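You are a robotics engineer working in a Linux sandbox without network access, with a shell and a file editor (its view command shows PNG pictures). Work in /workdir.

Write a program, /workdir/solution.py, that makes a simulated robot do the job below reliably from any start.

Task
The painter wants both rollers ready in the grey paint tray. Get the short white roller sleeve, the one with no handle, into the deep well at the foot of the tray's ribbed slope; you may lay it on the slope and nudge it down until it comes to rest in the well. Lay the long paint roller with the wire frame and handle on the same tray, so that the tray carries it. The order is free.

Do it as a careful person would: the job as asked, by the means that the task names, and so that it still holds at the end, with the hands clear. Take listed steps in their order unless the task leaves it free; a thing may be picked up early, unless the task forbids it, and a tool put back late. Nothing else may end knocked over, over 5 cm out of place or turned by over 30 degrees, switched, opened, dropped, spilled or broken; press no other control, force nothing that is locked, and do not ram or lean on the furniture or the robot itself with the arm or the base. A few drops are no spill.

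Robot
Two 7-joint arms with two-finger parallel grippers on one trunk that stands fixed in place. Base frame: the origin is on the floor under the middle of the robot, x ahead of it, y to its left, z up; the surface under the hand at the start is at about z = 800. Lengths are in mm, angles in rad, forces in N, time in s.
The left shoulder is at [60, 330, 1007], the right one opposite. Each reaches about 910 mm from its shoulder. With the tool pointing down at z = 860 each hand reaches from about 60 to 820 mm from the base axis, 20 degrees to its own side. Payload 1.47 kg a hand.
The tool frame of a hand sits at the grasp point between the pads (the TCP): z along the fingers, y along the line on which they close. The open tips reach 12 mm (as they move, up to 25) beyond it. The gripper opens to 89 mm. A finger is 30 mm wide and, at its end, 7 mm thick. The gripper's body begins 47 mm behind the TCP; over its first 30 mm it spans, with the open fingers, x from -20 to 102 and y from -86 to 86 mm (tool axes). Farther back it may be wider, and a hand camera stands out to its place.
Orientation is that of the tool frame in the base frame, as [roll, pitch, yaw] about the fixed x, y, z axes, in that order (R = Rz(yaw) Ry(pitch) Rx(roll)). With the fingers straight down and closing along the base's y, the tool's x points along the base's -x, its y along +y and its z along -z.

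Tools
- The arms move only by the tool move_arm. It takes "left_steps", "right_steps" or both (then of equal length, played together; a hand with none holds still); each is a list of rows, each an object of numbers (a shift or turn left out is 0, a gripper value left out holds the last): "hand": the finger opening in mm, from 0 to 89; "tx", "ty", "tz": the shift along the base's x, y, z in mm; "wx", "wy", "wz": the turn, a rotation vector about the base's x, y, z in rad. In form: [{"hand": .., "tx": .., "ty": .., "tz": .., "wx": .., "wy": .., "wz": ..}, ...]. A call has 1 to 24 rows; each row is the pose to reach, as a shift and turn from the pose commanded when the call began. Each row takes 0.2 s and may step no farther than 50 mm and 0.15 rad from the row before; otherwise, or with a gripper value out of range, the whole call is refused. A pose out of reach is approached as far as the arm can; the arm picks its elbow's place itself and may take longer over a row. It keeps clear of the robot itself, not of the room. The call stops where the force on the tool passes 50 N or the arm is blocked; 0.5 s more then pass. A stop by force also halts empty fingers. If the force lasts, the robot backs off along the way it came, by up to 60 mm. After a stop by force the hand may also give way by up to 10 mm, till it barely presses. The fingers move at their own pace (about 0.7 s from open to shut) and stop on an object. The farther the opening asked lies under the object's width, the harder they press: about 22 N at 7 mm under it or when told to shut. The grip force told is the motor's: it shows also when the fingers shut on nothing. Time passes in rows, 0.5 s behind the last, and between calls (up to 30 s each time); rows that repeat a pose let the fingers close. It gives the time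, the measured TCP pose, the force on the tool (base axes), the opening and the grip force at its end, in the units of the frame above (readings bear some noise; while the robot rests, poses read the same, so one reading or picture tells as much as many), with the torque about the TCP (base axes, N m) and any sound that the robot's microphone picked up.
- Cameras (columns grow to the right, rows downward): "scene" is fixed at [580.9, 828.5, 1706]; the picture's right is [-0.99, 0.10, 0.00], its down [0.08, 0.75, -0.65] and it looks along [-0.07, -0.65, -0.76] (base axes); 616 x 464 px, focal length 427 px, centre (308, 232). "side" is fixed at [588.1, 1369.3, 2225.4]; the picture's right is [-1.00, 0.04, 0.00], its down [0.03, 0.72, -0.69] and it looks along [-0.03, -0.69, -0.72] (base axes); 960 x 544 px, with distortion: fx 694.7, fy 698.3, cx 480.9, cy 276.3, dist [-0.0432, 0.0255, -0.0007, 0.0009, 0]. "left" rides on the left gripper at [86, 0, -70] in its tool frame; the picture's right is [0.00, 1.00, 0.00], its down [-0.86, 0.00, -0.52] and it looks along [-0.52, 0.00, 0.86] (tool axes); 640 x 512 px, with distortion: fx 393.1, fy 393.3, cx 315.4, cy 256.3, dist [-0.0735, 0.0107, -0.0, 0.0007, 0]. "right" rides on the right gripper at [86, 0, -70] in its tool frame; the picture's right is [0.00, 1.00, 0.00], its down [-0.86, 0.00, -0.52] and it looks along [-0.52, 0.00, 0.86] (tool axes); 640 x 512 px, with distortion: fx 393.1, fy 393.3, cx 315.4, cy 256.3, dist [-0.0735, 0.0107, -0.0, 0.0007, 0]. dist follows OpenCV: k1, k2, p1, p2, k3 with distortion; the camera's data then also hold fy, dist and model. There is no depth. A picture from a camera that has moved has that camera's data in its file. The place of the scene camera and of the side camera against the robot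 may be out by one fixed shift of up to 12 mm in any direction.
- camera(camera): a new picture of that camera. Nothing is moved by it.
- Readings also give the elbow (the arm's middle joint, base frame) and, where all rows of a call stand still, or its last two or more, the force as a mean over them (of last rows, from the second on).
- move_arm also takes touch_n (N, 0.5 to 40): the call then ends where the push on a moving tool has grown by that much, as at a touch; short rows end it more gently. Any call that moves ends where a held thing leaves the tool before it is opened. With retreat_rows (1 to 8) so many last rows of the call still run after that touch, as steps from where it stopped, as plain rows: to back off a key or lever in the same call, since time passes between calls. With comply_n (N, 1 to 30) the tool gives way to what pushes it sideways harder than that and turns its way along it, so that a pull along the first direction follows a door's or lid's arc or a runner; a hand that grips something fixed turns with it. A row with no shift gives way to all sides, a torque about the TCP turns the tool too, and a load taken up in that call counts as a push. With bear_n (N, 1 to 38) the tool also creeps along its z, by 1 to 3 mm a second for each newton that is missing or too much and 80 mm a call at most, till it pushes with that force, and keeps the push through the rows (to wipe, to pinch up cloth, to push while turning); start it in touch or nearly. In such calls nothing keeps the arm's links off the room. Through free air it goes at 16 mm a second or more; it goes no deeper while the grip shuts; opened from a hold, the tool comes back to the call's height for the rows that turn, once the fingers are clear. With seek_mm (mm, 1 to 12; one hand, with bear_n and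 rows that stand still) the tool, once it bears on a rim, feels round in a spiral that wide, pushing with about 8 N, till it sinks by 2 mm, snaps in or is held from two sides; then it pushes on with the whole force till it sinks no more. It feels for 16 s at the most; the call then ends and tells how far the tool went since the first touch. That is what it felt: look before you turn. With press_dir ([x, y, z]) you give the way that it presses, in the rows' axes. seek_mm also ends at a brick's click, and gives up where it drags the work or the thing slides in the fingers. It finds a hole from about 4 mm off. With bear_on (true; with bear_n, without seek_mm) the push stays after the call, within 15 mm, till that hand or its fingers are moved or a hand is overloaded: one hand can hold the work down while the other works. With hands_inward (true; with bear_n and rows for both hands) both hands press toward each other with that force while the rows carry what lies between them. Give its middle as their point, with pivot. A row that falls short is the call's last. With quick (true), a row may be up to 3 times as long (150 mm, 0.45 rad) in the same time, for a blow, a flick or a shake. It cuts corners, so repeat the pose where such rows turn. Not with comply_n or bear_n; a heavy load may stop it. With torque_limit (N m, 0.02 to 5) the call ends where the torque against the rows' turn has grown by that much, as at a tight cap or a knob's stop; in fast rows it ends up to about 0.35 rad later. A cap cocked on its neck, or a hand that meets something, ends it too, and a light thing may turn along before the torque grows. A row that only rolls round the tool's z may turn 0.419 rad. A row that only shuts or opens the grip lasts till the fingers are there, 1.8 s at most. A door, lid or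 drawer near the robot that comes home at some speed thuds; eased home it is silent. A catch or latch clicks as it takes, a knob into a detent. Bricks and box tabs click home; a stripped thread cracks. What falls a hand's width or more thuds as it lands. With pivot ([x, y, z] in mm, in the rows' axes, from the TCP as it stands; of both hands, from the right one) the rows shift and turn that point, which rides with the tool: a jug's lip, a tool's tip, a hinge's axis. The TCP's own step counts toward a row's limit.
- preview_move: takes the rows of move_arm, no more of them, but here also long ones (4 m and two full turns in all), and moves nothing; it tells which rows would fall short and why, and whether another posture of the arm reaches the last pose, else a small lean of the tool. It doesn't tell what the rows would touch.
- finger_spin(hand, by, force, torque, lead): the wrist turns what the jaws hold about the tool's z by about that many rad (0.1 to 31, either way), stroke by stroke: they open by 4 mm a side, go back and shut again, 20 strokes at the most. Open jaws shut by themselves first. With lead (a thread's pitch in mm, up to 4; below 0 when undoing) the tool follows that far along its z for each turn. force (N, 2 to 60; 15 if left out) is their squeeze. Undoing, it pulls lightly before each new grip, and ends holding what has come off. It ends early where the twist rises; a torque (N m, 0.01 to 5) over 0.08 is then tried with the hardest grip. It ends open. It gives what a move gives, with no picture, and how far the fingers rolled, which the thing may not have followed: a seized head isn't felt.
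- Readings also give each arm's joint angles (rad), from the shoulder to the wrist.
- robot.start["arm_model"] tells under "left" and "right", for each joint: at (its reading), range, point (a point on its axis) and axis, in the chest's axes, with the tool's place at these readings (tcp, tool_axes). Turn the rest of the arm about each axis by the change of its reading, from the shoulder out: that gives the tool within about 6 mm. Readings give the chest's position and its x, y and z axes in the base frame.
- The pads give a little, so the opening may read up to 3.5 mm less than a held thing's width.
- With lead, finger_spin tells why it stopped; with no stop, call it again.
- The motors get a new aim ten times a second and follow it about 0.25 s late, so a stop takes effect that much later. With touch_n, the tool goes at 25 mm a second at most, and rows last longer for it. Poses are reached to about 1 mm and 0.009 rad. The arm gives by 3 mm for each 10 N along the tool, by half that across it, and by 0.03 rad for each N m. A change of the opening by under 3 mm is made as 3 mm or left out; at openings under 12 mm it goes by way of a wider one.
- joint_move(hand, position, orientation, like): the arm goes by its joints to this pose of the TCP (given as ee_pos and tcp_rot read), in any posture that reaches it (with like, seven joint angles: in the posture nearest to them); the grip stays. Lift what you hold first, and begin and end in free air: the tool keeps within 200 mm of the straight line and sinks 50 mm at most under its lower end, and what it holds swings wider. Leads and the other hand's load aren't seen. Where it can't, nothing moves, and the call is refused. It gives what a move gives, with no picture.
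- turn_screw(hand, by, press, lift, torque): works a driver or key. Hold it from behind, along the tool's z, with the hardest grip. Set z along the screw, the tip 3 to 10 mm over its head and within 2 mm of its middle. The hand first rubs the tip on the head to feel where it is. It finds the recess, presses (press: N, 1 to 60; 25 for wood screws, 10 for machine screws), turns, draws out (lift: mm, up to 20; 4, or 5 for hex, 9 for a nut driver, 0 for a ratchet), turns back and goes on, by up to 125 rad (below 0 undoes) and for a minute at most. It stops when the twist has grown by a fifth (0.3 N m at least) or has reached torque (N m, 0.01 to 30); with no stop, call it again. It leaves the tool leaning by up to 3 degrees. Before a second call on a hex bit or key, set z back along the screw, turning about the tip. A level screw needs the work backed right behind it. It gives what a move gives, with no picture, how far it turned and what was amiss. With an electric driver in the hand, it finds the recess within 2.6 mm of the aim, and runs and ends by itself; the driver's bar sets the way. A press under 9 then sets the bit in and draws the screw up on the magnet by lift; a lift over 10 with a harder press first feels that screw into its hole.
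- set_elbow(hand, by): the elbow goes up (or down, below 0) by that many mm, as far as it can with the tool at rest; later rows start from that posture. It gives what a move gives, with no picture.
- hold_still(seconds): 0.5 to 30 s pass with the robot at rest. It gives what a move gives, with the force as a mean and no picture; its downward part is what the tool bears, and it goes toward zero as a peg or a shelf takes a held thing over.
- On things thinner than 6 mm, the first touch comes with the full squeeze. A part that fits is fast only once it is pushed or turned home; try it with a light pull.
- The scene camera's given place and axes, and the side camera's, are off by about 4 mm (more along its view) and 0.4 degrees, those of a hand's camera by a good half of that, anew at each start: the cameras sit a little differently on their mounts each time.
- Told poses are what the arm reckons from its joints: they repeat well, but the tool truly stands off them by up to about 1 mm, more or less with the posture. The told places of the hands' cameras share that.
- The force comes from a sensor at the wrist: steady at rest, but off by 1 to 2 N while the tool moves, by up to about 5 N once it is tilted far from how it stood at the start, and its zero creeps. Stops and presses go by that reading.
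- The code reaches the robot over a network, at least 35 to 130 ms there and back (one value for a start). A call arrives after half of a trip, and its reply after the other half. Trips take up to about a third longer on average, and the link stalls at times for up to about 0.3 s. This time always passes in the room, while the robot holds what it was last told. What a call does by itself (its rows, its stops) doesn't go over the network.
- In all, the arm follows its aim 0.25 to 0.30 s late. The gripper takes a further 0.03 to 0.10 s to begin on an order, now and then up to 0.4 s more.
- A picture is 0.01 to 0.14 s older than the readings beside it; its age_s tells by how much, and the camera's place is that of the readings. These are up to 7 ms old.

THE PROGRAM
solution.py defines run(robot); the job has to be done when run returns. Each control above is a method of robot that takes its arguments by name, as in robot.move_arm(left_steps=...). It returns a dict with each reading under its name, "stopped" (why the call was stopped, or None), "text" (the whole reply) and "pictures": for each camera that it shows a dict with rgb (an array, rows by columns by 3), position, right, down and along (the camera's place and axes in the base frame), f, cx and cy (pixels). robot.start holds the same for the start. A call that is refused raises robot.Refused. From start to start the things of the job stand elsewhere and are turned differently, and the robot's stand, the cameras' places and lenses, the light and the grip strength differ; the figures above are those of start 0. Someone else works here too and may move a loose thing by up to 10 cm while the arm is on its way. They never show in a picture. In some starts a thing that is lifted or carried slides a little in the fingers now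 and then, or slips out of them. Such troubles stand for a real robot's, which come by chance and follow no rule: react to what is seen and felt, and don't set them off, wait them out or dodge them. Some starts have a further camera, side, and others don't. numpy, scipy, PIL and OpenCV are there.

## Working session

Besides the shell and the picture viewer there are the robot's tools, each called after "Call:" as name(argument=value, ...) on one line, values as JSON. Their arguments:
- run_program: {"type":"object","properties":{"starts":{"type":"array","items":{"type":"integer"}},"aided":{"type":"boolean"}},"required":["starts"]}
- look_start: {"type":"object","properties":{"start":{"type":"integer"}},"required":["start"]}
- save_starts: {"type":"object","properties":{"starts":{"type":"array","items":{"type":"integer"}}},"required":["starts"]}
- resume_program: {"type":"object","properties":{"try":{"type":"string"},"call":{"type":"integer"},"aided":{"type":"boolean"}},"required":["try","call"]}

Start 0 reads:
t: 0.0
left_ee_pos: [376.1, 269.4, 1121.3]
left_tcp_rot: [3.142, -0.002, -3.138]
left_force: [0.0, 0.0, 0.0]
left_ft_torque: [0.0, 0.0, 0.0]
left_opening: 88.8
left_finger_force: 0.1
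left_joint angles: [1.176, -0.696, -0.623, 2.047, -0.386, 1.682, -2.512]
left_elbow: [28.0, 484.9, 1258.9]
right_ee_pos: [389.5, -41.0, 1054.0]
right_tcp_rot: [-3.142, 0.0, -3.14]
right_force: [0.0, 0.0, 0.0]
right_ft_torque: [0.0, 0.0, 0.0]
right_opening: 88.8
right_finger_force: 0.1
right_joint angles: [0.653, -0.141, 0.063, 1.944, 0.009, 1.339, -2.429]
right_elbow: [66.9, -321.0, 1304.0]
chest position: [0.0, -0.1, 1007.0]
chest axes: [[1.0, 0.0004, 0.0], [-0.0004, 1.0, 0.0], [0.0, 0.0, 1.0]]
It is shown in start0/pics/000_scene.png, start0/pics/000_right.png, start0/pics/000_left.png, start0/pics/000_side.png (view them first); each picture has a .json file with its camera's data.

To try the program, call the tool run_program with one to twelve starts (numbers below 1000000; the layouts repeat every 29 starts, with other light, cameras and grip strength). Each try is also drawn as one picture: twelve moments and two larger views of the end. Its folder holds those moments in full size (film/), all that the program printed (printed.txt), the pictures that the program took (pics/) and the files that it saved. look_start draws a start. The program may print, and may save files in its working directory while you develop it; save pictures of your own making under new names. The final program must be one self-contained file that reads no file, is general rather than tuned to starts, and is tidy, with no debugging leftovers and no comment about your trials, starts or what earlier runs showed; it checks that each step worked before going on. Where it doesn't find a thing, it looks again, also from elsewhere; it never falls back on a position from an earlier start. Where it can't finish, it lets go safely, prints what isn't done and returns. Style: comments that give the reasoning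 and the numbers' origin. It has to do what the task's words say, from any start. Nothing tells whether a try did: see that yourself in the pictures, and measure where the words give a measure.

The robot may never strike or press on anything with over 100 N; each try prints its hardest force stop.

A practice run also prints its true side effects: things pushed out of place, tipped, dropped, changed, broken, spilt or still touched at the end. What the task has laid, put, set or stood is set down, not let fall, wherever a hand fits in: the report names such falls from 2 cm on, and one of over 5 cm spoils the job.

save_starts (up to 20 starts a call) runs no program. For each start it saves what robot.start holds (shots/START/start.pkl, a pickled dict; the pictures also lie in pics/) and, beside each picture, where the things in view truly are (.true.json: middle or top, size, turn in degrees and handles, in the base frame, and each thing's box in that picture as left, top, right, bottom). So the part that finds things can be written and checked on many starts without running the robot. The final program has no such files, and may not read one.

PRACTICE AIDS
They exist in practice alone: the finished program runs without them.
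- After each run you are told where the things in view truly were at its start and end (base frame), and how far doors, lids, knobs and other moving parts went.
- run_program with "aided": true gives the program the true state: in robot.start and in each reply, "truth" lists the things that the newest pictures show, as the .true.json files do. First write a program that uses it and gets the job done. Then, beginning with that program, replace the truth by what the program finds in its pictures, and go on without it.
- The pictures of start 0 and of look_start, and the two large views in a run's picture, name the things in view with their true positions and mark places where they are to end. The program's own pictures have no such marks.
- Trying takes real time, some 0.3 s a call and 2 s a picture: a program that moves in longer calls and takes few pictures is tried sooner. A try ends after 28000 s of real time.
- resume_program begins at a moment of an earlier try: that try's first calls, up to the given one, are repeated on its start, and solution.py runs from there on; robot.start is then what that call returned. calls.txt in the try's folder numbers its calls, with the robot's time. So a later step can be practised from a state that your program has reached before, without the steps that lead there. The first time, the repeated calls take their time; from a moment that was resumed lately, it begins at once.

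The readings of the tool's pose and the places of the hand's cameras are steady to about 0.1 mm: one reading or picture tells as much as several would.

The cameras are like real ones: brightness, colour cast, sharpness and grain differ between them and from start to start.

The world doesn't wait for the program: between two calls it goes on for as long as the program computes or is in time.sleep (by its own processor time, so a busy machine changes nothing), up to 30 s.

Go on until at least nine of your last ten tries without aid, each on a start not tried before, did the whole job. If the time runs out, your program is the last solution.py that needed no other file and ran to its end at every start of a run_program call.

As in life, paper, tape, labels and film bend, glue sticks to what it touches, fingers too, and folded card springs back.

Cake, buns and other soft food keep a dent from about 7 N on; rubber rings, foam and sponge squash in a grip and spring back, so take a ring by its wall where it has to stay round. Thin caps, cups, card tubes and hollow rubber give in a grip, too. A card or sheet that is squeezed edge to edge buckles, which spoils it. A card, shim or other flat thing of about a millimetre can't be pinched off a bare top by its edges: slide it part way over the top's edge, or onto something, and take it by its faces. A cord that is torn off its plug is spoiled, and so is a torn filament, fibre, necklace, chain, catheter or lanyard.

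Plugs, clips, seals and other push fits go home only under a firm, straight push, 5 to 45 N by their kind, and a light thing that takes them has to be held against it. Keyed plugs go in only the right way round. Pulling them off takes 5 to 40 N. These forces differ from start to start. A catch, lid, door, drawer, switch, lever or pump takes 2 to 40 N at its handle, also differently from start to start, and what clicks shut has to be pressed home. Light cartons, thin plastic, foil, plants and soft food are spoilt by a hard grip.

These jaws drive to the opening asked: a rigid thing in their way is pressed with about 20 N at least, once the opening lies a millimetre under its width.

```bash
cd /workdir; ls -laR . | head -50; cat start0/pics/*.json; nproc; python3 -c "import numpy, scipy, cv2, PIL; print(numpy.__version__, scipy.__version__, cv2.__version__)"; pip list 2>/dev/null
```

```text
.:
total 16
drwxr-xr-x  4 agent agent 4096 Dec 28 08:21 .
drwxr-xr-x 22 root  root  4096 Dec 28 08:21 ..
drwxr-xr-x  2 agent agent 4096 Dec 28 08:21 pics
drwxr-xr-x  3 agent agent 4096 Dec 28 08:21 start0

./pics:
total 8
drwxr-xr-x 2 agent agent 4096 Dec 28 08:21 .
drwxr-xr-x 4 agent agent 4096 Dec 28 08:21 ..

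./start0:
total 12
drwxr-xr-x 3 agent agent 4096 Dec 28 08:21 .
drwxr-xr-x 4 agent agent 4096 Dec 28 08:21 ..
drwxr-xr-x 2 agent agent 4096 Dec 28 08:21 pics

./start0/pics:
total 2056
drwxr-xr-x 2 agent agent   4096 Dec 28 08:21 .
drwxr-xr-x 3 agent agent   4096 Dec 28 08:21 ..
-rw-r--r-- 1 agent agent    268 Jan  1  1970 000_left.json
-rw-r--r-- 1 agent agent 441865 Jan  1  1970 000_left.png
-rw-r--r-- 1 agent agent    268 Jan  1  1970 000_right.json
-rw-r--r-- 1 agent agent 395197 Jan  1  1970 000_right.png
-rw-r--r-- 1 agent agent    194 Jan  1  1970 000_scene.json
-rw-r--r-- 1 agent agent 441001 Jan  1  1970 000_scene.png
-rw-r--r-- 1 agent agent    276 Jan  1  1970 000_side.json
-rw-r--r-- 1 agent agent 795844 Jan  1  1970 000_side.png
{"position": [290.6, 269.5, 1191.9], "right": [-0.0036, 1.0, -0.0008], "down": [0.8565, 0.0035, 0.516], "along": [0.516, 0.0012, -0.8565], "f": 393.1, "cx": 315.4, "cy": 256.3, "fy": 393.3, "dist": [-0.0735, 0.0107, -0.0, 0.0007, 0], "model": "radial", "age_s": 0.124}{"position": [303.9, -40.9, 1124.3], "right": [-0.0012, 1.0, -0.0008], "down": [0.8556, 0.0014, 0.5177], "along": [0.5177, -0.0, -0.8556], "f": 393.1, "cx": 315.4, "cy": 256.3, "fy": 393.3, "dist": [-0.0735, 0.0107, -0.0, 0.0007, 0], "model": "radial", "age_s": 0.106}{"position": [580.9, 828.5, 1706.0], "right": [-0.9948, 0.1017, 0.0], "down": [0.077, 0.7534, -0.653], "along": [-0.0664, -0.6496, -0.7573], "f": 427.1, "cx": 308.0, "cy": 232.0, "age_s": 0.113}{"position": [588.1, 1369.3, 2225.4], "right": [-0.9991, 0.0414, 0.0], "down": [0.0298, 0.7185, -0.6949], "along": [-0.0288, -0.6943, -0.7191], "f": 694.7, "cx": 480.9, "cy": 276.3, "fy": 698.3, "dist": [-0.0432, 0.0255, -0.0007, 0.0009, 0], "model": "radial", "age_s": 0.126}2
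2.3.5 1.16.1 4.12.0
```

View /workdir/start0/pics/000_scene.png

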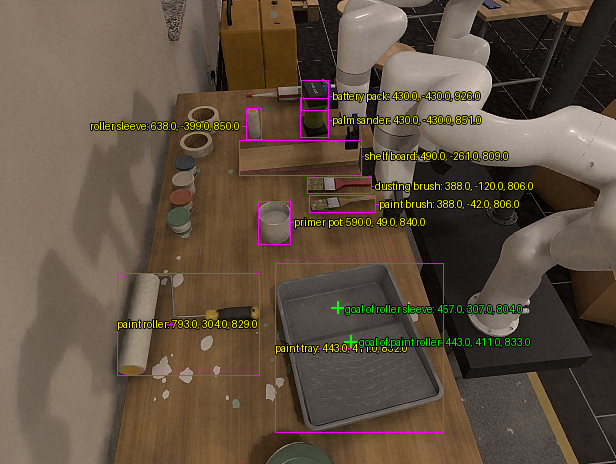

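View /workdir/start0/pics/000_right.png

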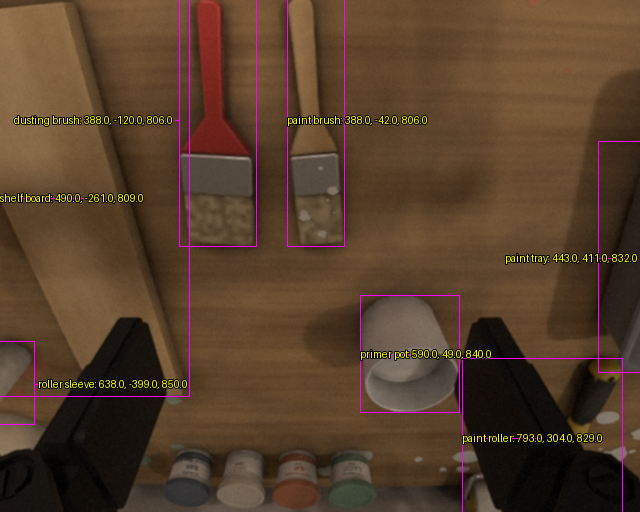

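View /workdir/start0/pics/000_left.png

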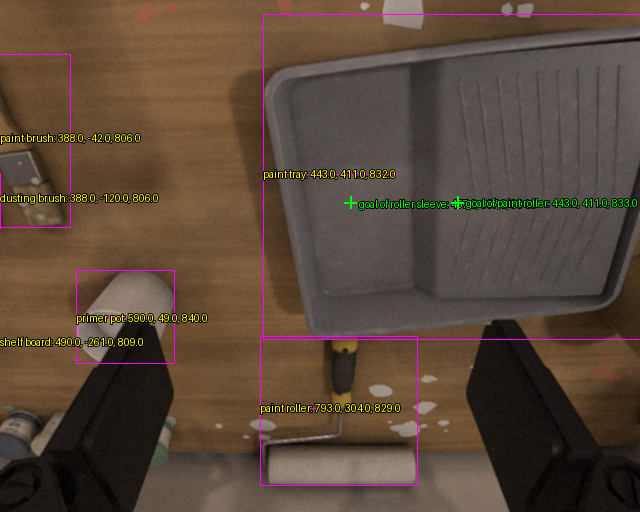

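View /workdir/start0/pics/000_side.png

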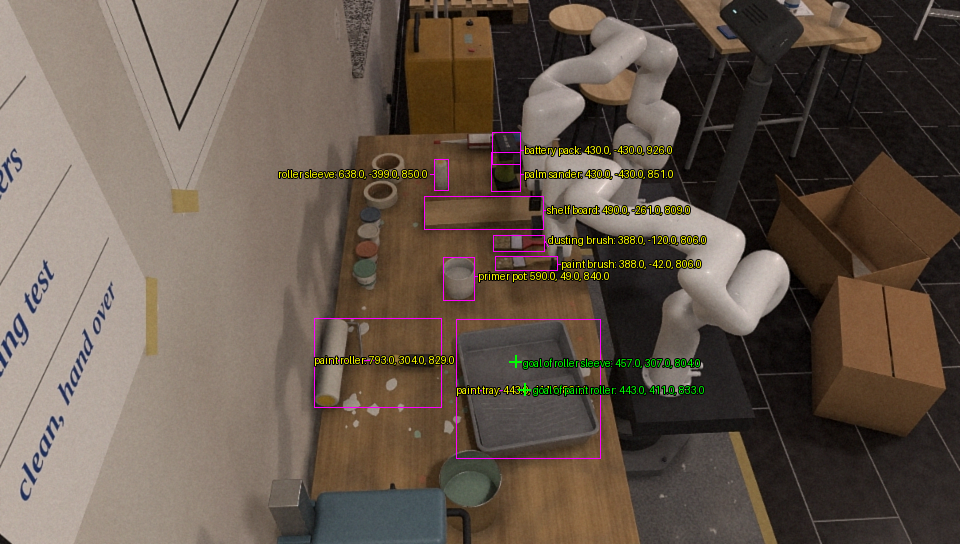

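Call:
save_starts(starts=[0,1,2,3,4,5,6,7,8,9,10,11,12,13,14,15,16,17,18,19])

```text
shots/0: start.pkl, pics/000_scene.true.json, pics/000_right.true.json, pics/000_left.true.json, pics/000_side.true.json
shots/1: start.pkl, pics/000_scene.true.json, pics/000_right.true.json, pics/000_left.true.json, pics/000_side.true.json
shots/2: start.pkl, pics/000_scene.true.json, pics/000_right.true.json, pics/000_left.true.json, pics/000_side.true.json
shots/3: start.pkl, pics/000_scene.true.json, pics/000_right.true.json, pics/000_left.true.json, pics/000_side.true.json
shots/4: start.pkl, pics/000_scene.true.json, pics/000_right.true.json, pics/000_left.true.json, pics/000_side.true.json
shots/5: start.pkl, pics/000_scene.true.json, pics/000_right.true.json, pics/000_left.true.json, pics/000_side.true.json
shots/6: start.pkl, pics/000_scene.true.json, pics/000_right.true.json, pics/000_left.true.json, pics/000_side.true.json
shots/7: start.pkl, pics/000_scene.true.json, pics/000_right.true.json, pics/000_left.true.json, pics/000_side.true.json
shots/8: start.pkl, pics/000_scene.true.json, pics/000_right.true.json, pics/000_left.true.json, pics/000_side.true.json
shots/9: start.pkl, pics/000_scene.true.json, pics/000_right.true.json, pics/000_left.true.json, pics/000_side.true.json
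shots/10: start.pkl, pics/000_scene.true.json, pics/000_right.true.json, pics/000_left.true.json, pics/000_side.true.json
shots/11: start.pkl, pics/000_scene.true.json, pics/000_right.true.json, pics/000_left.true.json, pics/000_side.true.json
shots/12: start.pkl, pics/000_scene.true.json, pics/000_right.true.json, pics/000_left.true.json, pics/000_side.true.json
shots/13: start.pkl, pics/000_scene.true.json, pics/000_right.true.json, pics/000_left.true.json, pics/000_side.true.json
shots/14: start.pkl, pics/000_scene.true.json, pics/000_right.true.json, pics/000_left.true.json, pics/000_side.true.json
shots/15: start.pkl, pics/000_scene.true.json, pics/000_right.true.json, pics/000_left.true.json, pics/000_side.true.json
shots/16: start.pkl, pics/000_scene.true.json, pics/000_right.true.json, pics/000_left.true.json, pics/000_side.true.json
shots/17: start.pkl, pics/000_scene.true.json, pics/000_right.true.json, pics/000_left.true.json, pics/000_side.true.json
shots/18: start.pkl, pics/000_scene.true.json, pics/000_right.true.json, pics/000_left.true.json, pics/000_side.true.json
shots/19: start.pkl, pics/000_scene.true.json, pics/000_right.true.json, pics/000_left.true.json, pics/000_side.true.json
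```

Call:
save_starts(starts=[20,21,22,23,24,25,26,27,28,29,30,31,32,33,34,35,36,37,38,39])

```text
shots/20: start.pkl, pics/000_scene.true.json, pics/000_right.true.json, pics/000_left.true.json, pics/000_side.true.json
shots/21: start.pkl, pics/000_scene.true.json, pics/000_right.true.json, pics/000_left.true.json, pics/000_side.true.json
shots/22: start.pkl, pics/000_scene.true.json, pics/000_right.true.json, pics/000_left.true.json, pics/000_side.true.json
shots/23: start.pkl, pics/000_scene.true.json, pics/000_right.true.json, pics/000_left.true.json, pics/000_side.true.json
shots/24: start.pkl, pics/000_scene.true.json, pics/000_right.true.json, pics/000_left.true.json, pics/000_side.true.json
shots/25: start.pkl, pics/000_scene.true.json, pics/000_right.true.json, pics/000_left.true.json, pics/000_side.true.json
shots/26: start.pkl, pics/000_scene.true.json, pics/000_right.true.json, pics/000_left.true.json, pics/000_side.true.json
shots/27: start.pkl, pics/000_scene.true.json, pics/000_right.true.json, pics/000_left.true.json, pics/000_side.true.json
shots/28: start.pkl, pics/000_scene.true.json, pics/000_right.true.json, pics/000_left.true.json, pics/000_side.true.json
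shots/29: start.pkl, pics/000_scene.true.json, pics/000_right.true.json, pics/000_left.true.json, pics/000_side.true.json
shots/30: start.pkl, pics/000_scene.true.json, pics/000_right.true.json, pics/000_left.true.json, pics/000_side.true.json
shots/31: start.pkl, pics/000_scene.true.json, pics/000_right.true.json, pics/000_left.true.json, pics/000_side.true.json
shots/32: start.pkl, pics/000_scene.true.json, pics/000_right.true.json, pics/000_left.true.json, pics/000_side.true.json
shots/33: start.pkl, pics/000_scene.true.json, pics/000_right.true.json, pics/000_left.true.json, pics/000_side.true.json
shots/34: start.pkl, pics/000_scene.true.json, pics/000_right.true.json, pics/000_left.true.json, pics/000_side.true.json
shots/35: start.pkl, pics/000_scene.true.json, pics/000_right.true.json, pics/000_left.true.json, pics/000_side.true.json
shots/36: start.pkl, pics/000_scene.true.json, pics/000_right.true.json, pics/000_left.true.json, pics/000_side.true.json
shots/37: start.pkl, pics/000_scene.true.json, pics/000_right.true.json, pics/000_left.true.json, pics/000_side.true.json
shots/38: start.pkl, pics/000_scene.true.json, pics/000_right.true.json, pics/000_left.true.json, pics/000_side.true.json
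shots/39: start.pkl, pics/000_scene.true.json, pics/000_right.true.json, pics/000_left.true.json, pics/000_side.true.json
```

```bash
cd /workdir; ls -R shots/0; cat shots/0/pics/000_scene.true.json; echo; python3 -c "
import pickle, numpy as np
s=pickle.load(open('shots/0/start.pkl','rb'))
for k,v in s.items():
    if k=='pictures':
        for c,p in v.items(): print(c,{a:(b if a!='rgb' else b.shape) for a,b in p.items()})
    else: print(k,repr(v))
"; free -g
```

```text
shots/0:
pics
start.pkl

shots/0/pics:
000_left.json
000_left.png
000_left.true.json
000_right.json
000_right.png
000_right.true.json
000_scene.json
000_scene.png
000_scene.true.json
000_side.json
000_side.png
000_side.true.json
{"time_s": 0.0, "things": [{"name": "roller sleeve", "centre": [638.0, -399.0, 850.0], "size": [40.0, 40.0, 100.0], "yaw": -119.0, "tilt": 0, "foot_top_z": [800.0, 900.0], "box": [246, 108, 261, 139]}, {"name": "paint tray", "top": [457.0, 307.0, 804.0], "size": [89.0, 230.0], "yaw": 98.0}, {"name": "paint roller", "centre": [793.0, 304.0, 829.0], "size": [299.0, 245.0, 58.0], "yaw": -1.0, "tilt": 0, "foot_top_z": [800.0, 858.0], "handles": [[700.0, 305.0, 815.0]], "box": [117, 273, 259, 375]}, {"name": "paint tray", "centre": [443.0, 411.0, 832.0], "size": [340.0, 280.0, 65.0], "yaw": 98.0, "tilt": 0, "foot_top_z": [800.0, 865.0], "box": [275, 263, 443, 432]}, {"name": "paint brush", "centre": [388.0, -42.0, 806.0], "size": [40.0, 195.0, 13.0], "yaw": -85.0, "tilt": 0, "foot_top_z": [800.0, 813.0], "box": [309, 195, 375, 212]}, {"name": "dusting brush", "centre": [388.0, -120.0, 806.0], "size": [60.0, 195.0, 13.0], "yaw": -94.0, "tilt": 0, "foot_top_z": [800.0, 813.0], "box": [307, 177, 371, 193]}, {"name": "primer pot", "centre": [590.0, 49.0, 840.0], "size": [86.0, 84.0,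 80.0], "yaw": -90.0, "tilt": 0, "foot_top_z": [800.0, 880.0], "box": [258, 201, 290, 244]}, {"name": "shelf board", "centre": [490.0, -261.0, 809.0], "size": [110.0, 400.0, 18.0], "yaw": -88.0, "tilt": 0, "foot_top_z": [800.0, 818.0], "box": [239, 140, 361, 175]}, {"name": "battery pack", "centre": [430.0, -430.0, 926.0], "size": [105.0, 64.0, 46.0], "yaw": -82.0, "tilt": 0, "foot_top_z": [903.0, 949.0], "handles": [[430.0, -430.0, 931.0]], "box": [301, 80, 328, 110]}, {"name": "palm sander", "centre": [430.0, -430.0, 851.0], "size": [110.0, 75.0, 103.0], "yaw": -82.0, "tilt": 0, "foot_top_z": [800.0, 903.0], "handles": [[430.0, -430.0, 855.0]], "box": [300, 98, 328, 137]}]}
stopped None
text 't: 0.0\nleft_ee_pos: [376.1, 269.4, 1121.3]\nleft_tcp_rot: [3.142, -0.002, -3.138]\nleft_force: [0.0, 0.0, 0.0]\nleft_ft_torque: [0.0, 0.0, 0.0]\nleft_opening: 88.8\nleft_finger_force: 0.1\nleft_joint angles: [1.176, -0.696, -0.623, 2.047, -0.386, 1.682, -2.512]\nleft_elbow: [28.0, 484.9, 1258.9]\nright_ee_pos: [389.5, -41.0, 1054.0]\nright_tcp_rot: [-3.142, 0.0, -3.14]\nright_force: [0.0, 0.0, 0.0]\nright_ft_torque: [0.0, 0.0, 0.0]\nright_opening: 88.8\nright_finger_force: 0.1\nright_joint angles: [0.653, -0.141, 0.063, 1.944, 0.009, 1.339, -2.429]\nright_elbow: [66.9, -321.0, 1304.0]\nchest position: [0.0, -0.1, 1007.0]\nchest axes: [[1.0, 0.0004, 0.0], [-0.0004, 1.0, 0.0], [0.0, 0.0, 1.0]]'
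t 0.0
left_ee_pos [376.1, 269.4, 1121.3]
left_tcp_rot [3.142, -0.002, -3.138]
left_force [0.0, 0.0, 0.0]
left_ft_torque [0.0, 0.0, 0.0]
left_opening 88.8
left_finger_force 0.1
left_joint angles [1.176, -0.696, -0.623, 2.047, -0.386, 1.682, -2.512]
left_elbow [28.0, 484.9, 1258.9]
right_ee_pos [389.5, -41.0, 1054.0]
right_tcp_rot [-3.142, 0.0, -3.14]
right_force [0.0, 0.0, 0.0]
right_ft_torque [0.0, 0.0, 0.0]
right_opening 88.8
right_finger_force 0.1
right_joint angles [0.653, -0.141, 0.063, 1.944, 0.009, 1.339, -2.429]
right_elbow [66.9, -321.0, 1304.0]
chest position [0.0, -0.1, 1007.0]
chest axes [[1.0, 0.0004, 0.0], [-0.0004, 1.0, 0.0], [0.0, 0.0, 1.0]]
scene {'position': array([ 580.9,  828.5, 1706. ]), 'right': array([-0.9948,  0.1017,  0.    ]), 'down': array([ 0.077 ,  0.7534, -0.653 ]), 'along': array([-0.0664, -0.6496, -0.7573]), 'f': 427.1, 'cx': 308.0, 'cy': 232.0, 'age_s': 0.113, 'rgb': (464, 616, 3)}
right {'position': array([ 303.9,  -40.9, 1124.3]), 'right': array([-1.2e-03,  1.0e+00, -8.0e-04]), 'down': array([0.8556, 0.0014, 0.5177]), 'along': array([ 0.5177, -0.    , -0.8556]), 'f': 393.1, 'cx': 315.4, 'cy': 256.3, 'fy': 393.3, 'dist': array([-0.0735,  0.0107, -0.    ,  0.0007,  0.    ]), 'model': 'radial', 'age_s': 0.106, 'rgb': (512, 640, 3)}
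left {'position': array([ 290.6,  269.5, 1191.9]), 'right': array([-3.6e-03,  1.0e+00, -8.0e-04]), 'down': array([0.8565, 0.0035, 0.516 ]), 'along': array([ 0.516 ,  0.0012, -0.8565]), 'f': 393.1, 'cx': 315.4, 'cy': 256.3, 'fy': 393.3, 'dist': array([-0.0735,  0.0107, -0.    ,  0.0007,  0.    ]), 'model': 'radial', 'age_s': 0.124, 'rgb': (512, 640, 3)}
side {'position': array([ 588.1, 1369.3, 2225.4]), 'right': array([-0.9991,  0.0414,  0.    ]), 'down': array([ 0.0298,  0.7185, -0.6949]), 'along': array([-0.0288, -0.6943, -0.7191]), 'f': 694.7, 'cx': 480.9, 'cy': 276.3, 'fy': 698.3, 'dist': array([-0.0432,  0.0255, -0.0007,  0.0009,  0.    ]), 'model': 'radial', 'age_s': 0.126, 'rgb': (544, 960, 3)}
arm_model {'left': {'at': [1.17583, -0.69639, -0.62378, 2.04797, -0.38519, 1.68267, -2.51135], 'range': [[-3.05433, 3.05433], [-2.02458, 2.05949], [-3.05433, 3.05433], [-0.05236, 3.15905], [-3.05433, 3.05433], [-1.65806, 3.10669], [-3.05433, 3.05433]], 'point': [[60.0, 330.0, 0.0], [60.0, 330.0, 0.0], [-12.3, 503.5, 224.8], [28.6, 485.1, 252.1], [315.0, 313.8, 361.2], [315.0, 313.8, 361.2], [376.4, 269.2, 264.1]], 'axis': [[0.0, 0.0, -1.0], [0.923, 0.3847, 0.0], [0.2468, -0.5921, -0.7671], [0.5768, 0.7259, -0.3747], [-0.8051, 0.5828, -0.1103], [0.5865, 0.8099, -0.0014], [0.002, 0.0003, 1.0]], 'slides': [False, False, False, False, False, False, False], 'tcp': [376.1, 269.2, 114.3], 'tool_axes': [[-1.0, -0.0035, 0.002], [-0.0035, 1.0, -0.0003], [-0.002, -0.0003, -1.0]]}, 'right': {'at': [0.65258, -0.14067, 0.06283, 1.94412, 0.0089, 1.33814, -2.43002], 'range': [[-3.05433, 3.05433], [-2.02458, 2.05949], [-3.05433, 3.05433], [-0.05236, 3.15905], [-3.05433, 3.05433], [-1.65806, 3.10669], [-3.05433, 3.05433]], 'point': [[60.0, -330.0, 0.0], [60.0, -330.0, 0.0], [27.3, -355.0, 290.1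], [66.6, -320.8, 297.5], [331.8, -90.7, 293.8], [331.8, -90.7, 293.8], [389.2, -41.0, 196.8]], 'axis': [[0.0, 0.0, 1.0], [-0.6073, 0.7945, 0.0], [-0.1115, -0.0852, 0.9901], [-0.6555, 0.7552, -0.0088], [0.7361, 0.6363, -0.2308], [-0.6539, 0.7565, -0.0002], [-0.0001, -0.0003, -1.0]], 'slides': [False, False, False, False, False, False, False], 'tcp': [389.2, -41.1, 47.0], 'tool_axes': [[-1.0, -0.0012, 0.0001], [-0.0012, 1.0, -0.0003], [-0.0001, -0.0003, -1.0]]}}
               total        used        free      shared  buff/cache   available
Mem:               3           0           3           0           0           3
Swap:              0           0           0
```

```bash
cd /workdir; mkdir -p dev; cat > dev/summ.py <<'E'
import pickle, json, glob, numpy as np, cv2, sys
for i in range(40):
    s=pickle.load(open(f'shots/{i}/start.pkl','rb'))
    th={}
    for f in glob.glob(f'shots/{i}/pics/*.true.json'):
        for t in json.load(open(f))['things']:
            th[t['name']+('_top' if 'top' in t else '')]=t
    def d(n):
        t=th.get(n)
        if not t: return n+' none'
        return f"{t.get('centre',t.get('top'))} {t['size']} y{t['yaw']} t{t.get('tilt')} {t.get('handles','')}"
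    print(i, list(s['pictures']), s['left_ee_pos'], s['right_ee_pos'], s['pictures']['scene']['position'],s['pictures']['scene']['f'], s['chest position'])
    for n in ['roller sleeve','paint tray','paint tray_top','paint roller']: print('    ',n,d(n))
    print('     ',[(k,t['centre'][:2]) for k,t in th.items() if k not in ['roller sleeve','paint tray','paint tray_top','paint roller']])
E
python3 dev/summ.py | cut -c1-330 | head -180
```

```text
0 ['scene', 'right', 'left', 'side'] [376.1, 269.4, 1121.3] [389.5, -41.0, 1054.0] [ 580.9  828.5 1706. ] 427.1 [0.0, -0.1, 1007.0]
     roller sleeve [638.0, -399.0, 850.0] [40.0, 40.0, 100.0] y-119.0 t0 
     paint tray [443.0, 411.0, 832.0] [340.0, 280.0, 65.0] y98.0 t0 
     paint tray_top [457.0, 307.0, 804.0] [89.0, 230.0] y98.0 tNone 
     paint roller [793.0, 304.0, 829.0] [299.0, 245.0, 58.0] y-1.0 t0 [[700.0, 305.0, 815.0]]
      [('paint brush', [388.0, -42.0]), ('dusting brush', [388.0, -120.0]), ('primer pot', [590.0, 49.0]), ('shelf board', [490.0, -261.0]), ('battery pack', [430.0, -430.0]), ('palm sander', [430.0, -430.0])]
1 ['scene', 'right', 'left', 'side'] [366.5, 388.4, 1095.3] [390.3, 35.1, 1106.5] [ 467.  1496.  2068.7] 637.4 [-0.1, 0.1, 1007.1]
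     roller sleeve [683.0, -295.0, 850.0] [40.0, 40.0, 100.0] y-13.0 t0 
     paint tray [430.0, 429.0, 832.0] [340.0, 280.0, 65.0] y-87.0 t0 
     paint tray_top [424.0, 534.0, 804.0] [89.0, 230.0] y-87.0 tNone 
     paint roller [784.0, 341.0, 829.0] [299.0, 245.0, 58.0] y-94.0 t0 [[790.0, 434.0, 815.0]]
      [('paint brush', [388.0, 58.0]), ('dusting brush', [388.0, -20.0]), ('primer pot', [590.0, 149.0]), ('shelf board', [490.0, -161.0]), ('paint can', [580.0, 690.0])]
2 ['scene', 'right', 'left', 'side'] [388.0, 357.8, 1088.2] [390.5, -32.5, 1060.2] [ 815.   658.4 1745. ] 451.7 [0.2, 0.0, 1006.9]
     roller sleeve [631.0, -385.0, 850.0] [40.0, 40.0, 100.0] y80.0 t0 
     paint tray [347.0, 346.0, 832.0] [340.0, 280.0, 65.0] y-98.0 t0 
     paint tray_top [361.0, 451.0, 804.0] [89.0, 230.0] y-98.0 tNone 
     paint roller [750.0, 356.0, 829.0] [299.0, 245.0, 58.0] y-85.0 t0 [[742.0, 449.0, 815.0]]
      [('paint brush', [388.0, 5.0]), ('dusting brush', [388.0, -73.0]), ('shelf board', [490.0, -214.0]), ('primer pot', [590.0, 96.0]), ('paint can', [580.0, 640.0])]
3 ['scene', 'right', 'left', 'side'] [415.7, 420.0, 1106.3] [391.5, -9.0, 1127.0] [ 647.8  751.8 1751.7] 410.8 [0.2, -0.1, 1006.9]
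     roller sleeve [717.0, -313.0, 850.0] [40.0, 40.0, 100.0] y-102.0 t0 
     paint tray [430.0, 435.0, 832.0] [340.0, 280.0, 65.0] y-87.0 t0 
     paint tray_top [424.0, 540.0, 804.0] [89.0, 230.0] y-87.0 tNone 
     paint roller [737.0, 438.0, 829.0] [299.0, 245.0, 58.0] y-90.0 t0 [[737.0, 531.0, 815.0]]
      [('dusting brush', [388.0, -14.0]), ('paint brush', [388.0, 64.0]), ('shelf board', [490.0, -155.0]), ('primer pot', [590.0, 155.0]), ('paint can', [580.0, 690.0])]
4 ['scene', 'right', 'left', 'side'] [344.3, 309.2, 1104.1] [510.0, -85.8, 1053.4] [ 797.8  713.8 1663.5] 500.5 [-0.1, -0.0, 1007.1]
     roller sleeve [642.0, -399.0, 850.0] [40.0, 40.0, 100.0] y-86.0 t0 
     paint tray [351.0, 351.0, 832.0] [340.0, 280.0, 65.0] y-85.0 t0 
     paint tray_top [342.0, 456.0, 804.0] [89.0, 230.0] y-85.0 tNone 
     paint roller [703.0, 334.0, 829.0] [299.0, 245.0, 58.0] y-94.0 t0 [[710.0, 426.0, 815.0]]
      [('primer pot', [540.0, 40.0]), ('dusting brush', [338.0, -129.0]), ('paint brush', [338.0, -51.0]), ('shelf board', [440.0, -270.0]), ('tester pot', [800.0, -225.0]), ('battery pack', [430.0, -480.0])]
5 ['scene', 'right', 'left', 'side'] [418.6, 198.1, 1043.2] [378.5, -101.2, 1123.4] [ 754.8  604.  1678.3] 457.4 [-0.0, 0.1, 1007.1]
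     roller sleeve [647.0, -499.0, 850.0] [40.0, 40.0, 100.0] y72.0 t0 
     paint tray [401.0, 253.0, 832.0] [340.0, 280.0, 65.0] y-180.0 t0 
     paint tray_top [506.0, 254.0, 804.0] [89.0, 230.0] y-180.0 tNone 
     paint roller [757.0, 211.0, 829.0] [299.0, 245.0, 58.0] y-81.0 t0 [[743.0, 303.0, 815.0]]
      [('paint brush', [388.0, -109.0]), ('dusting brush', [388.0, -187.0]), ('primer pot', [590.0, -18.0]), ('shelf board', [490.0, -328.0]), ('battery pack', [430.0, -480.0])]
6 ['scene', 'right', 'left', 'side'] [408.7, 217.4, 1069.9] [386.3, -64.3, 1118.5] [ 460.4  622.  1813.7] 382.5 [0.0, 0.0, 1007.1]
     roller sleeve [690.0, -487.0, 850.0] [40.0, 40.0, 100.0] y73.0 t0 
     paint tray [440.0, 350.0, 832.0] [340.0, 280.0, 65.0] y14.0 t0 
     paint tray_top [338.0, 324.0, 804.0] [89.0, 230.0] y14.0 tNone 
     paint roller [800.0, 246.0, 829.0] [299.0, 245.0, 58.0] y-85.0 t0 [[792.0, 338.0, 815.0]]
      [('paint brush', [438.0, -105.0]), ('dusting brush', [438.0, -183.0]), ('primer pot', [640.0, -14.0]), ('shelf board', [540.0, -324.0])]
7 ['scene', 'right', 'left', 'side'] [394.6, 241.9, 1040.9] [375.5, -111.2, 1134.9] [ 508.9  865.2 2011. ] 549.4 [0.1, -0.1, 1006.8]
     roller sleeve [663.0, -386.0, 850.0] [40.0, 40.0, 100.0] y-68.0 t0 
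     paint tray [342.0, 284.0, 832.0] [340.0, 280.0, 65.0] y86.0 t0 
     paint tray_top [335.0, 179.0, 804.0] [89.0, 230.0] y86.0 tNone 
     paint roller [723.0, 324.0, 829.0] [299.0, 245.0, 58.0] y-59.0 t0 [[675.0, 404.0, 815.0]]
      [('dusting brush', [364.0, -129.0]), ('paint brush', [364.0, -51.0]), ('primer pot', [566.0, 40.0]), ('shelf board', [466.0, -270.0]), ('battery pack', [430.0, -480.0])]
8 ['scene', 'right', 'left', 'side'] [446.7, 355.8, 1067.5] [460.7, -43.7, 1119.9] [ 718.   656.5 1778. ] 416.0 [-0.0, 0.1, 1007.0]
     roller sleeve [740.0, -418.0, 850.0] [40.0, 40.0, 100.0] y163.0 t0 
     paint tray [462.0, 334.0, 832.0] [340.0, 280.0, 65.0] y-84.0 t0 
     paint tray_top [451.0, 439.0, 804.0] [89.0, 230.0] y-84.0 tNone 
     paint roller [863.0, 325.0, 829.0] [299.0, 245.0, 58.0] y-86.0 t0 [[857.0, 417.0, 815.0]]
      [('paint brush', [438.0, -14.0]), ('dusting brush', [438.0, -92.0]), ('primer pot', [640.0, 77.0]), ('shelf board', [540.0, -233.0]), ('paint can', [630.0, 640.0])]
9 ['scene', 'right', 'left', 'side'] [358.2, 158.0, 1118.6] [380.5, -92.1, 1080.1] [ 360.8  672.1 1661.6] 395.3 [-0.0, -0.0, 1006.9]
     roller sleeve [630.0, -448.0, 850.0] [40.0, 40.0, 100.0] y-11.0 t0 
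     paint tray [412.0, 268.0, 832.0] [340.0, 280.0, 65.0] y87.0 t0 
     paint tray_top [406.0, 163.0, 804.0] [89.0, 230.0] y87.0 tNone 
     paint roller [758.0, 224.0, 829.0] [299.0, 245.0, 58.0] y-174.0 t0 [[850.0, 234.0, 815.0]]
      [('paint brush', [388.0, -82.0]), ('dusting brush', [388.0, -160.0]), ('primer pot', [590.0, 9.0]), ('shelf board', [490.0, -301.0]), ('battery pack', [430.0, -480.0])]
10 ['scene', 'right', 'left', 'side'] [399.3, 394.5, 1121.4] [388.2, -49.1, 1058.3] [ 769.5 -809.6 1477.6] 571.8 [0.1, -0.1, 1006.9]
     roller sleeve [642.0, -325.0, 850.0] [40.0, 40.0, 100.0] y-94.0 t0 
     paint tray [355.0, 341.0, 832.0] [340.0, 280.0, 65.0] y-88.0 t0 
     paint tray_top [351.0, 446.0, 804.0] [89.0, 230.0] y-88.0 tNone 
     paint roller [803.0, 290.0, 829.0] [299.0, 245.0, 58.0] y-163.0 t0 [[892.0, 317.0, 815.0]]
      [('dusting brush', [359.0, -79.0]), ('paint brush', [359.0, -1.0]), ('shelf board', [461.0, -220.0]), ('primer pot', [561.0, 90.0]), ('battery pack', [430.0, -430.0]), ('palm sander', [430.0, -430.0]), ('paint can', [580.0, 690.0])]
11 ['scene', 'right', 'left', 'side'] [392.5, 402.5, 1113.2] [387.4, -56.0, 1093.3] [ 762.7  733.2 1697.8] 429.9 [0.0, 0.1, 1007.0]
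     roller sleeve [719.0, -323.0, 850.0] [40.0, 40.0, 100.0] y83.0 t0 
     paint tray [432.0, 377.0, 832.0] [340.0, 280.0, 65.0] y177.0 t0 
     paint tray_top [537.0, 372.0, 804.0] [89.0, 230.0] y177.0 tNone 
     paint roller [785.0, 384.0, 829.0] [299.0, 245.0, 58.0] y-77.0 t0 [[764.0, 475.0, 815.0]]
      [('dusting brush', [388.0, -15.0]), ('paint brush', [388.0, 63.0]), ('shelf board', [490.0, -156.0]), ('primer pot', [590.0, 154.0]), ('battery pack', [430.0, -430.0]), ('paint can', [580.0, 690.0]), ('palm sander', [430.0, -430.0])]
12 ['scene', 'right', 'left', 'side'] [379.1, 265.3, 1140.9] [438.1, -147.6, 1061.1] [ 662.7  594.1 1803.1] 490.8 [0.1, 0.1, 1006.9]
     roller sleeve [721.0, -417.0, 850.0] [40.0, 40.0, 100.0] y-179.0 t0 
     paint tray [432.0, 285.0, 832.0] [340.0, 280.0, 65.0] y103.0 t0 
     paint tray_top [456.0, 182.0, 804.0] [89.0, 230.0] y103.0 tNone 
     paint roller [800.0, 228.0, 829.0] [299.0, 245.0, 58.0] y174.0 t0 [[892.0, 218.0, 815.0]]
      [('dusting brush', [388.0, -144.0]), ('paint brush', [388.0, -66.0]), ('shelf board', [490.0, -285.0]), ('primer pot', [590.0, 25.0]), ('battery pack', [430.0, -530.0]), ('palm sander', [430.0, -530.0])]
13 ['scene', 'right', 'left', 'side'] [402.7, 345.5, 1079.9] [463.1, -15.6, 1082.5] [ 785.3  640.4 1818.4] 473.4 [-0.1, -0.2, 1007.2]
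     roller sleeve [722.0, -390.0, 850.0] [40.0, 40.0, 100.0] y-98.0 t0 
     paint tray [342.0, 367.0, 832.0] [340.0, 280.0, 65.0] y-94.0 t0 
     paint tray_top [349.0, 472.0, 804.0] [89.0, 230.0] y-94.0 tNone 
     paint roller [795.0, 331.0, 829.0] [299.0, 245.0, 58.0] y-168.0 t0 [[886.0, 350.0, 815.0]]
      [('paint brush', [388.0, -4.0]), ('dusting brush', [388.0, -82.0]), ('primer pot', [590.0, 87.0]), ('shelf board', [490.0, -223.0]), ('paint can', [580.0, 640.0])]
14 ['scene', 'right', 'left', 'side'] [424.7, 323.5, 1068.4] [381.2, -87.4, 1096.0] [ 799.9 -780.5 1669. ] 435.5 [-0.2, -0.2, 1007.0]
     roller sleeve [646.0, -511.0, 850.0] [40.0, 40.0, 100.0] y6.0 t0 
     paint tray [353.0, 278.0, 832.0] [340.0, 280.0, 65.0] y-89.0 t0 
     paint tray_top [351.0, 383.0, 804.0] [89.0, 230.0] y-89.0 tNone 
     paint roller [750.0, 250.0, 829.0] [299.0, 245.0, 58.0] y-35.0 t0 [[674.0, 303.0, 815.0]]
      [('paint brush', [335.0, -101.0]), ('dusting brush', [335.0, -179.0]), ('primer pot', [537.0, -10.0]), ('shelf board', [437.0, -320.0]), ('paint can', [580.0, 590.0])]
15 ['scene', 'right', 'left', 'side'] [334.8, 202.9, 1119.3] [386.4, -64.4, 1061.5] [ 669.6  859.3 1510.6] 471.8 [-0.0, 0.1, 1007.0]
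     roller sleeve [701.0, -401.0, 850.0] [40.0, 40.0, 100.0] y177.0 t0 
     paint tray [413.0, 301.0, 832.0] [340.0, 280.0, 65.0] y84.0 t0 
     paint tray_top [402.0, 196.0, 804.0] [89.0, 230.0] y84.0 tNone 
     paint roller [812.0, 326.0, 829.0] [299.0, 245.0, 58.0] y-84.0 t0 [[802.0, 418.0, 815.0]]
      [('paint brush', [438.0, -33.0]), ('dusting brush', [438.0, -111.0]), ('shelf board', [540.0, -252.0]), ('primer pot', [640.0, 58.0])]
16 ['scene', 'right', 'left', 'side'] [335.8, 318.4, 1125.5] [390.0, -38.0, 1091.2] [ 474.4 1022.9 1965.5] 537.3 [0.0, 0.1, 1007.0]
     roller sleeve [682.0, -377.0, 850.0] [40.0, 40.0, 100.0] y115.0 t0 
     paint tray [385.0, 427.0, 832.0] [340.0, 280.0, 65.0] y2.0 t0 
     paint tray_top [279.0, 424.0, 804.0] [89.0, 230.0] y2.0 tNone 
     paint roller [754.0, 414.0, 829.0] [299.0, 245.0, 58.0] y-68.0 t0 [[719.0, 500.0, 815.0]]
      [('paint brush', [408.0, -1.0]), ('dusting brush', [408.0, -79.0]), ('shelf board', [510.0, -220.0]), ('primer pot', [610.0, 90.0]), ('battery pack', [430.0, -430.0])]
17 ['scene', 'right', 'left', 'side'] [459.6, 429.7, 1034.0] [461.1, -29.1, 1138.1] [ 628.1  838.8 1651.8] 465.7 [0.1, 0.1, 1007.1]
     roller sleeve [669.0, -381.0, 850.0] [40.0, 40.0, 100.0] y-25.0 t0 
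     paint tray [366.0, 369.0, 832.0] [340.0, 280.0, 65.0] y-78.0 t0 
     paint tray_top [344.0, 472.0, 804.0] [89.0, 230.0] y-78.0 tNone 
     paint roller [750.0, 344.0, 829.0] [299.0, 245.0, 58.0] y-85.0 t0 [[742.0, 437.0, 815.0]]
      [('paint can', [580.0, 640.0]), ('paint brush', [388.0, -7.0]), ('dusting brush', [388.0, -85.0]), ('primer pot', [590.0, 84.0]), ('shelf board', [490.0, -226.0])]
18 ['scene', 'right', 'left', 'side'] [338.4, 315.8, 1143.5] [462.7, 8.1, 1069.0] [ 546.6  807.5 1645.8] 443.9 [-0.0, -0.1, 1006.8]
     roller sleeve [720.0, -367.0, 850.0] [40.0, 40.0, 100.0] y-145.0 t0 
     paint tray [439.0, 370.0, 832.0] [340.0, 280.0, 65.0] y-87.0 t0 
     paint tray_top [433.0, 475.0, 804.0] [89.0, 230.0] y-87.0 tNone 
     paint roller [755.0, 271.0, 829.0] [299.0, 245.0, 58.0] y180.0 t0 [[848.0, 270.0, 815.0]]
      [('paint brush', [397.0, -1.0]), ('dusting brush', [397.0, -79.0]), ('primer pot', [599.0, 90.0]), ('shelf board', [499.0, -220.0])]
19 ['scene', 'right', 'left', 'side'] [363.0, 287.8, 1091.6] [380.0, -94.6, 1062.0] [ 587.6  963.1 1878.8] 594.8 [-0.1, -0.0, 1007.0]
     roller sleeve [679.0, -338.0, 850.0] [40.0, 40.0, 100.0] y70.0 t0 
     paint tray [413.0, 297.0, 832.0] [340.0, 280.0, 65.0] y1.0 t0 
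     paint tray_top [308.0, 295.0, 804.0] [89.0, 230.0] y1.0 tNone 
     paint roller [798.0, 303.0, 829.0] [299.0, 245.0, 58.0] y-113.0 t0 [[834.0, 389.0, 815.0]]
      [('dusting brush', [362.0, -79.0]), ('paint brush', [362.0, -1.0]), ('shelf board', [464.0, -220.0]), ('primer pot', [564.0, 90.0]), ('battery pack', [430.0, -430.0]), ('palm sander', [430.0, -430.0]), ('palm sander pack lock', [438.0, -483.0]), ('sander switch', [435.0, -465.0])]
20 ['scene', 'right', 'left', 'side'] [323.1, 221.6, 1138.8] [384.9, -75.7, 1111.6] [ 820.6 -516.6 1802.3] 406.9 [0.1, 0.0, 1007.2]
     roller sleeve [683.0, -439.0, 850.0] [40.0, 40.0, 100.0] y10.0 t0 
     paint tray [417.0, 368.0, 832.0] [340.0, 280.0, 65.0] y79.0 t0 
     paint tray_top [397.0, 264.0, 804.0] [89.0, 230.0] y79.0 tNone 
     paint roller [739.0, 303.0, 829.0] [299.0, 245.0, 58.0] y92.0 t0 [[742.0, 210.0, 815.0]]
      [('paint brush', [396.0, -51.0]), ('dusting brush', [396.0, -129.0]), ('primer pot', [598.0, 40.0]), ('shelf board', [498.0, -270.0])]
21 ['scene', 'right', 'left', 'side'] [411.9, 450.5, 1068.2] [462.7, -19.1, 1097.7] [ 341.1  739.8 1735.4] 389.4 [-0.0, 0.1, 1007.0]
     roller sleeve [655.0, -355.0, 850.0] [40.0, 40.0, 100.0] y-173.0 t0 
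     paint tray [343.0, 377.0, 832.0] [340.0, 280.0, 65.0] y-86.0 t0 
     paint tray_top [336.0, 482.0, 804.0] [89.0, 230.0] y-86.0 tNone 
     paint roller [700.0, 355.0, 829.0] [299.0, 245.0, 58.0] y-61.0 t0 [[655.0, 436.0, 815.0]]
      [('primer pot', [561.0, 90.0]), ('paint brush', [359.0, -1.0]), ('dusting brush', [359.0, -79.0]), ('shelf board', [461.0, -220.0]), ('paint can', [580.0, 690.0]), ('battery pack', [430.0, -430.0]), ('tester pot', [821.0, -25.0])]
22 ['scene', 'right', 'left', 'side'] [360.1, 153.7, 1106.0] [358.0, -158.4, 1088.5] [ 814.3  556.  1712.3] 499.6 [-0.0, 0.1, 1007.1]
     roller sleeve [656.0, -519.0, 850.0] [40.0, 40.0, 100.0] y-176.0 t0 
     paint tray [386.0, 262.0, 832.0] [340.0, 280.0, 65.0] y-3.0 t0 
     paint tray_top [281.0, 268.0, 804.0] [89.0, 230.0] y-3.0 tNone 
     paint roller [805.0, 120.0, 829.0] [299.0, 245.0, 58.0] y-106.0 t0 [[831.0, 209.0, 815.0]]
      [('paint brush', [388.0, -157.0]), ('dusting brush', [388.0, -235.0]), ('primer pot', [590.0, -66.0]), ('shelf board', [490.0, -376.0]), ('battery pack', [430.0, -530.0]), ('palm sander', [430.0, -530.0])]
23 ['scene', 'right', 'left', 'side'] [400.3, 232.0, 1093.2] [376.3, -109.0, 1084.0] [ 401.8  695.8 1712.8] 402.3 [0.1, -0.1, 1007.1]
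     roller sleeve [671.0, -516.0, 850.0] [40.0, 40.0, 100.0] y-81.0 t0 
     paint tray [377.0, 289.0, 832.0] [340.0, 280.0, 65.0] y168.0 t0 
     paint tray_top [480.0, 268.0, 804.0] [89.0, 230.0] y168.0 tNone 
     paint roller [750.0, 228.0, 829.0] [299.0, 245.0, 58.0] y-85.0 t0 [[742.0, 321.0, 815.0]]
      [('paint brush', [388.0, -123.0]), ('dusting brush', [388.0, -201.0]), ('primer pot', [590.0, -32.0]), ('shelf board', [490.0, -342.0]), ('battery pack', [430.0, -480.0]), ('palm sander', [430.0, -480.0])]
24 ['scene', 'right', 'left', 'side'] [442.4, 318.9, 1049.5] [461.8, -23.9, 1096.4] [ 625.8 1084.6 1806.5] 632.3 [-0.0, 0.0, 1006.8]
     roller sleeve [739.0, -368.0, 850.0] [40.0, 40.0, 100.0] y-118.0 t0 
     paint tray [480.0, 329.0, 832.0] [340.0, 280.0, 65.0] y-87.0 t0 
     paint tray_top [474.0, 434.0, 804.0] [89.0, 230.0] y-87.0 tNone 
     paint roller [813.0, 333.0, 829.0] [299.0, 245.0, 58.0] y-84.0 t0 [[804.0, 425.0, 815.0]]
      [('paint brush', [438.0, -42.0]), ('dusting brush', [438.0, -120.0]), ('primer pot', [640.0, 49.0]), ('shelf board', [540.0, -261.0]), ('paint can', [630.0, 590.0])]
25 ['scene', 'right', 'left', 'side'] [425.2, 311.8, 1062.3] [384.8, -74.2, 1111.8] [ 783.2 -665.3 1762.4] 421.4 [-0.1, 0.1, 1006.8]
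     roller sleeve [674.0, -495.0, 850.0] [40.0, 40.0, 100.0] y-67.0 t0 
     paint tray [386.0, 270.0, 832.0] [340.0, 280.0, 65.0] y-87.0 t0 
     paint tray_top [380.0, 375.0, 804.0] [89.0, 230.0] y-87.0 tNone 
     paint roller [795.0, 266.0, 829.0] [299.0, 245.0, 58.0] y-104.0 t0 [[817.0, 356.0, 815.0]]
      [('paint brush', [344.0, -101.0]), ('dusting brush', [344.0, -179.0]), ('primer pot', [546.0, -10.0]), ('paint can', [580.0, 590.0]), ('shelf board', [446.0, -320.0])]
26 ['scene', 'right', 'left', 'side'] [385.0, 419.5, 1090.2] [319.2, -28.8, 1135.2] [ 339.5  904.1 1485.8] 436.2 [0.0, -0.1, 1007.0]
     roller sleeve [653.0, -374.0, 850.0] [40.0, 40.0, 100.0] y168.0 t0 
     paint tray [430.0, 367.0, 832.0] [340.0, 280.0, 65.0] y-87.0 t0 
     paint tray_top [424.0, 472.0, 804.0] [89.0, 230.0] y-87.0 tNone 
     paint roller [791.0, 362.0, 829.0] [299.0, 245.0, 58.0] y-102.0 t0 [[811.0, 453.0, 815.0]]
      [('paint brush', [388.0, -4.0]), ('dusting brush', [388.0, -82.0]), ('paint can', [580.0, 640.0]), ('shelf board', [490.0, -223.0]), ('primer pot', [590.0, 87.0])]
27 ['scene', 'right', 'left', 'side'] [340.8, 192.5, 1132.5] [443.9, -131.3, 1038.9] [ 793.2  728.  1537. ] 440.5 [-0.0, -0.1, 1007.0]
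     roller sleeve [649.0, -392.0, 850.0] [40.0, 40.0, 100.0] y-25.0 t0 
     paint tray [429.0, 291.0, 832.0] [340.0, 280.0, 65.0] y7.0 t0 
     paint tray_top [324.0, 279.0, 804.0] [89.0, 230.0] y7.0 tNone 
     paint roller [773.0, 321.0, 829.0] [299.0, 245.0, 58.0] y-98.0 t0 [[785.0, 413.0, 815.0]]
      [('dusting brush', [351.0, -129.0]), ('paint brush', [351.0, -51.0]), ('shelf board', [453.0, -270.0]), ('primer pot', [553.0, 40.0]), ('battery pack', [430.0, -480.0]), ('palm sander', [430.0, -480.0]), ('tester pot', [813.0, 0.0])]
28 ['scene', 'right', 'left', 'side'] [326.6, 216.0, 1142.7] [378.7, -98.7, 1102.9] [ 781.8  562.4 1726.1] 388.6 [-0.1, -0.2, 1006.9]
     roller sleeve [693.0, -440.0, 850.0] [40.0, 40.0, 100.0] y83.0 t0 
     paint tray [490.0, 299.0, 832.0] [340.0, 280.0, 65.0] y1.0 t0 
     paint tray_top [385.0, 297.0, 804.0] [89.0, 230.0] y1.0 tNone 
     paint roller [830.0, 330.0, 829.0] [299.0, 245.0, 58.0] y-82.0 t0 [[817.0, 422.0, 815.0]]
      [('dusting brush', [416.0, -129.0]), ('paint brush', [416.0, -51.0]), ('shelf board', [518.0, -270.0]), ('primer pot', [618.0, 40.0]), ('battery pack', [480.0, -480.0])]
29 ['scene', 'right', 'left', 'side'] [489.8, 423.1, 1073.7] [462.1, -25.9, 1067.7] [ 362.2  967.2 2033.8] 506.3 [-0.2, -0.0, 1006.9]
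     roller sleeve [638.0, -399.0, 850.0] [40.0, 40.0, 100.0] y-119.0 t0 
     paint tray [443.0, 411.0, 832.0] [340.0, 280.0, 65.0] y98.0 t0 
     paint tray_top [457.0, 307.0, 804.0] [89.0, 230.0] y98.0 tNone 
     paint roller [793.0, 304.0, 829.0] [299.0, 245.0, 58.0] y-1.0 t0 [[700.0, 305.0, 815.0]]
      [('paint brush', [388.0, -42.0]), ('primer pot', [590.0, 49.0]), ('dusting brush', [388.0, -120.0]), ('shelf board', [490.0, -261.0]), ('paint can', [580.0, 690.0]), ('battery pack', [430.0, -430.0])]
```

```bash
cd /workdir; cat > dev/mont.py <<'E'
import pickle, numpy as np, cv2, sys
cam=sys.argv[1]; ids=list(map(int,sys.argv[3:]))
ims=[]
for i in ids:
    s=pickle.load(open(f'shots/{i}/start.pkl','rb'))
    im=s['pictures'][cam]['rgb'][:,:,::-1].copy()
    cv2.putText(im,str(i),(5,25),0,0.8,(0,255,255),2)
    ims.append(im)
while len(ims)%3: ims.append(ims[0]*0)
cv2.imwrite(sys.argv[2],np.vstack([np.hstack(ims[k:k+3]) for k in range(0,len(ims),3)]))
E
python3 dev/mont.py scene dev/m1.png 0 1 2 3 4 5 6 7 8; python3 dev/mont.py scene dev/m2.png 9 10 11 12 13 14 15 16 17;python3 dev/mont.py scene dev/m3.png 18 19 20 21 22 23 24 25 26 27 28 29
```

```text
(no output)
```

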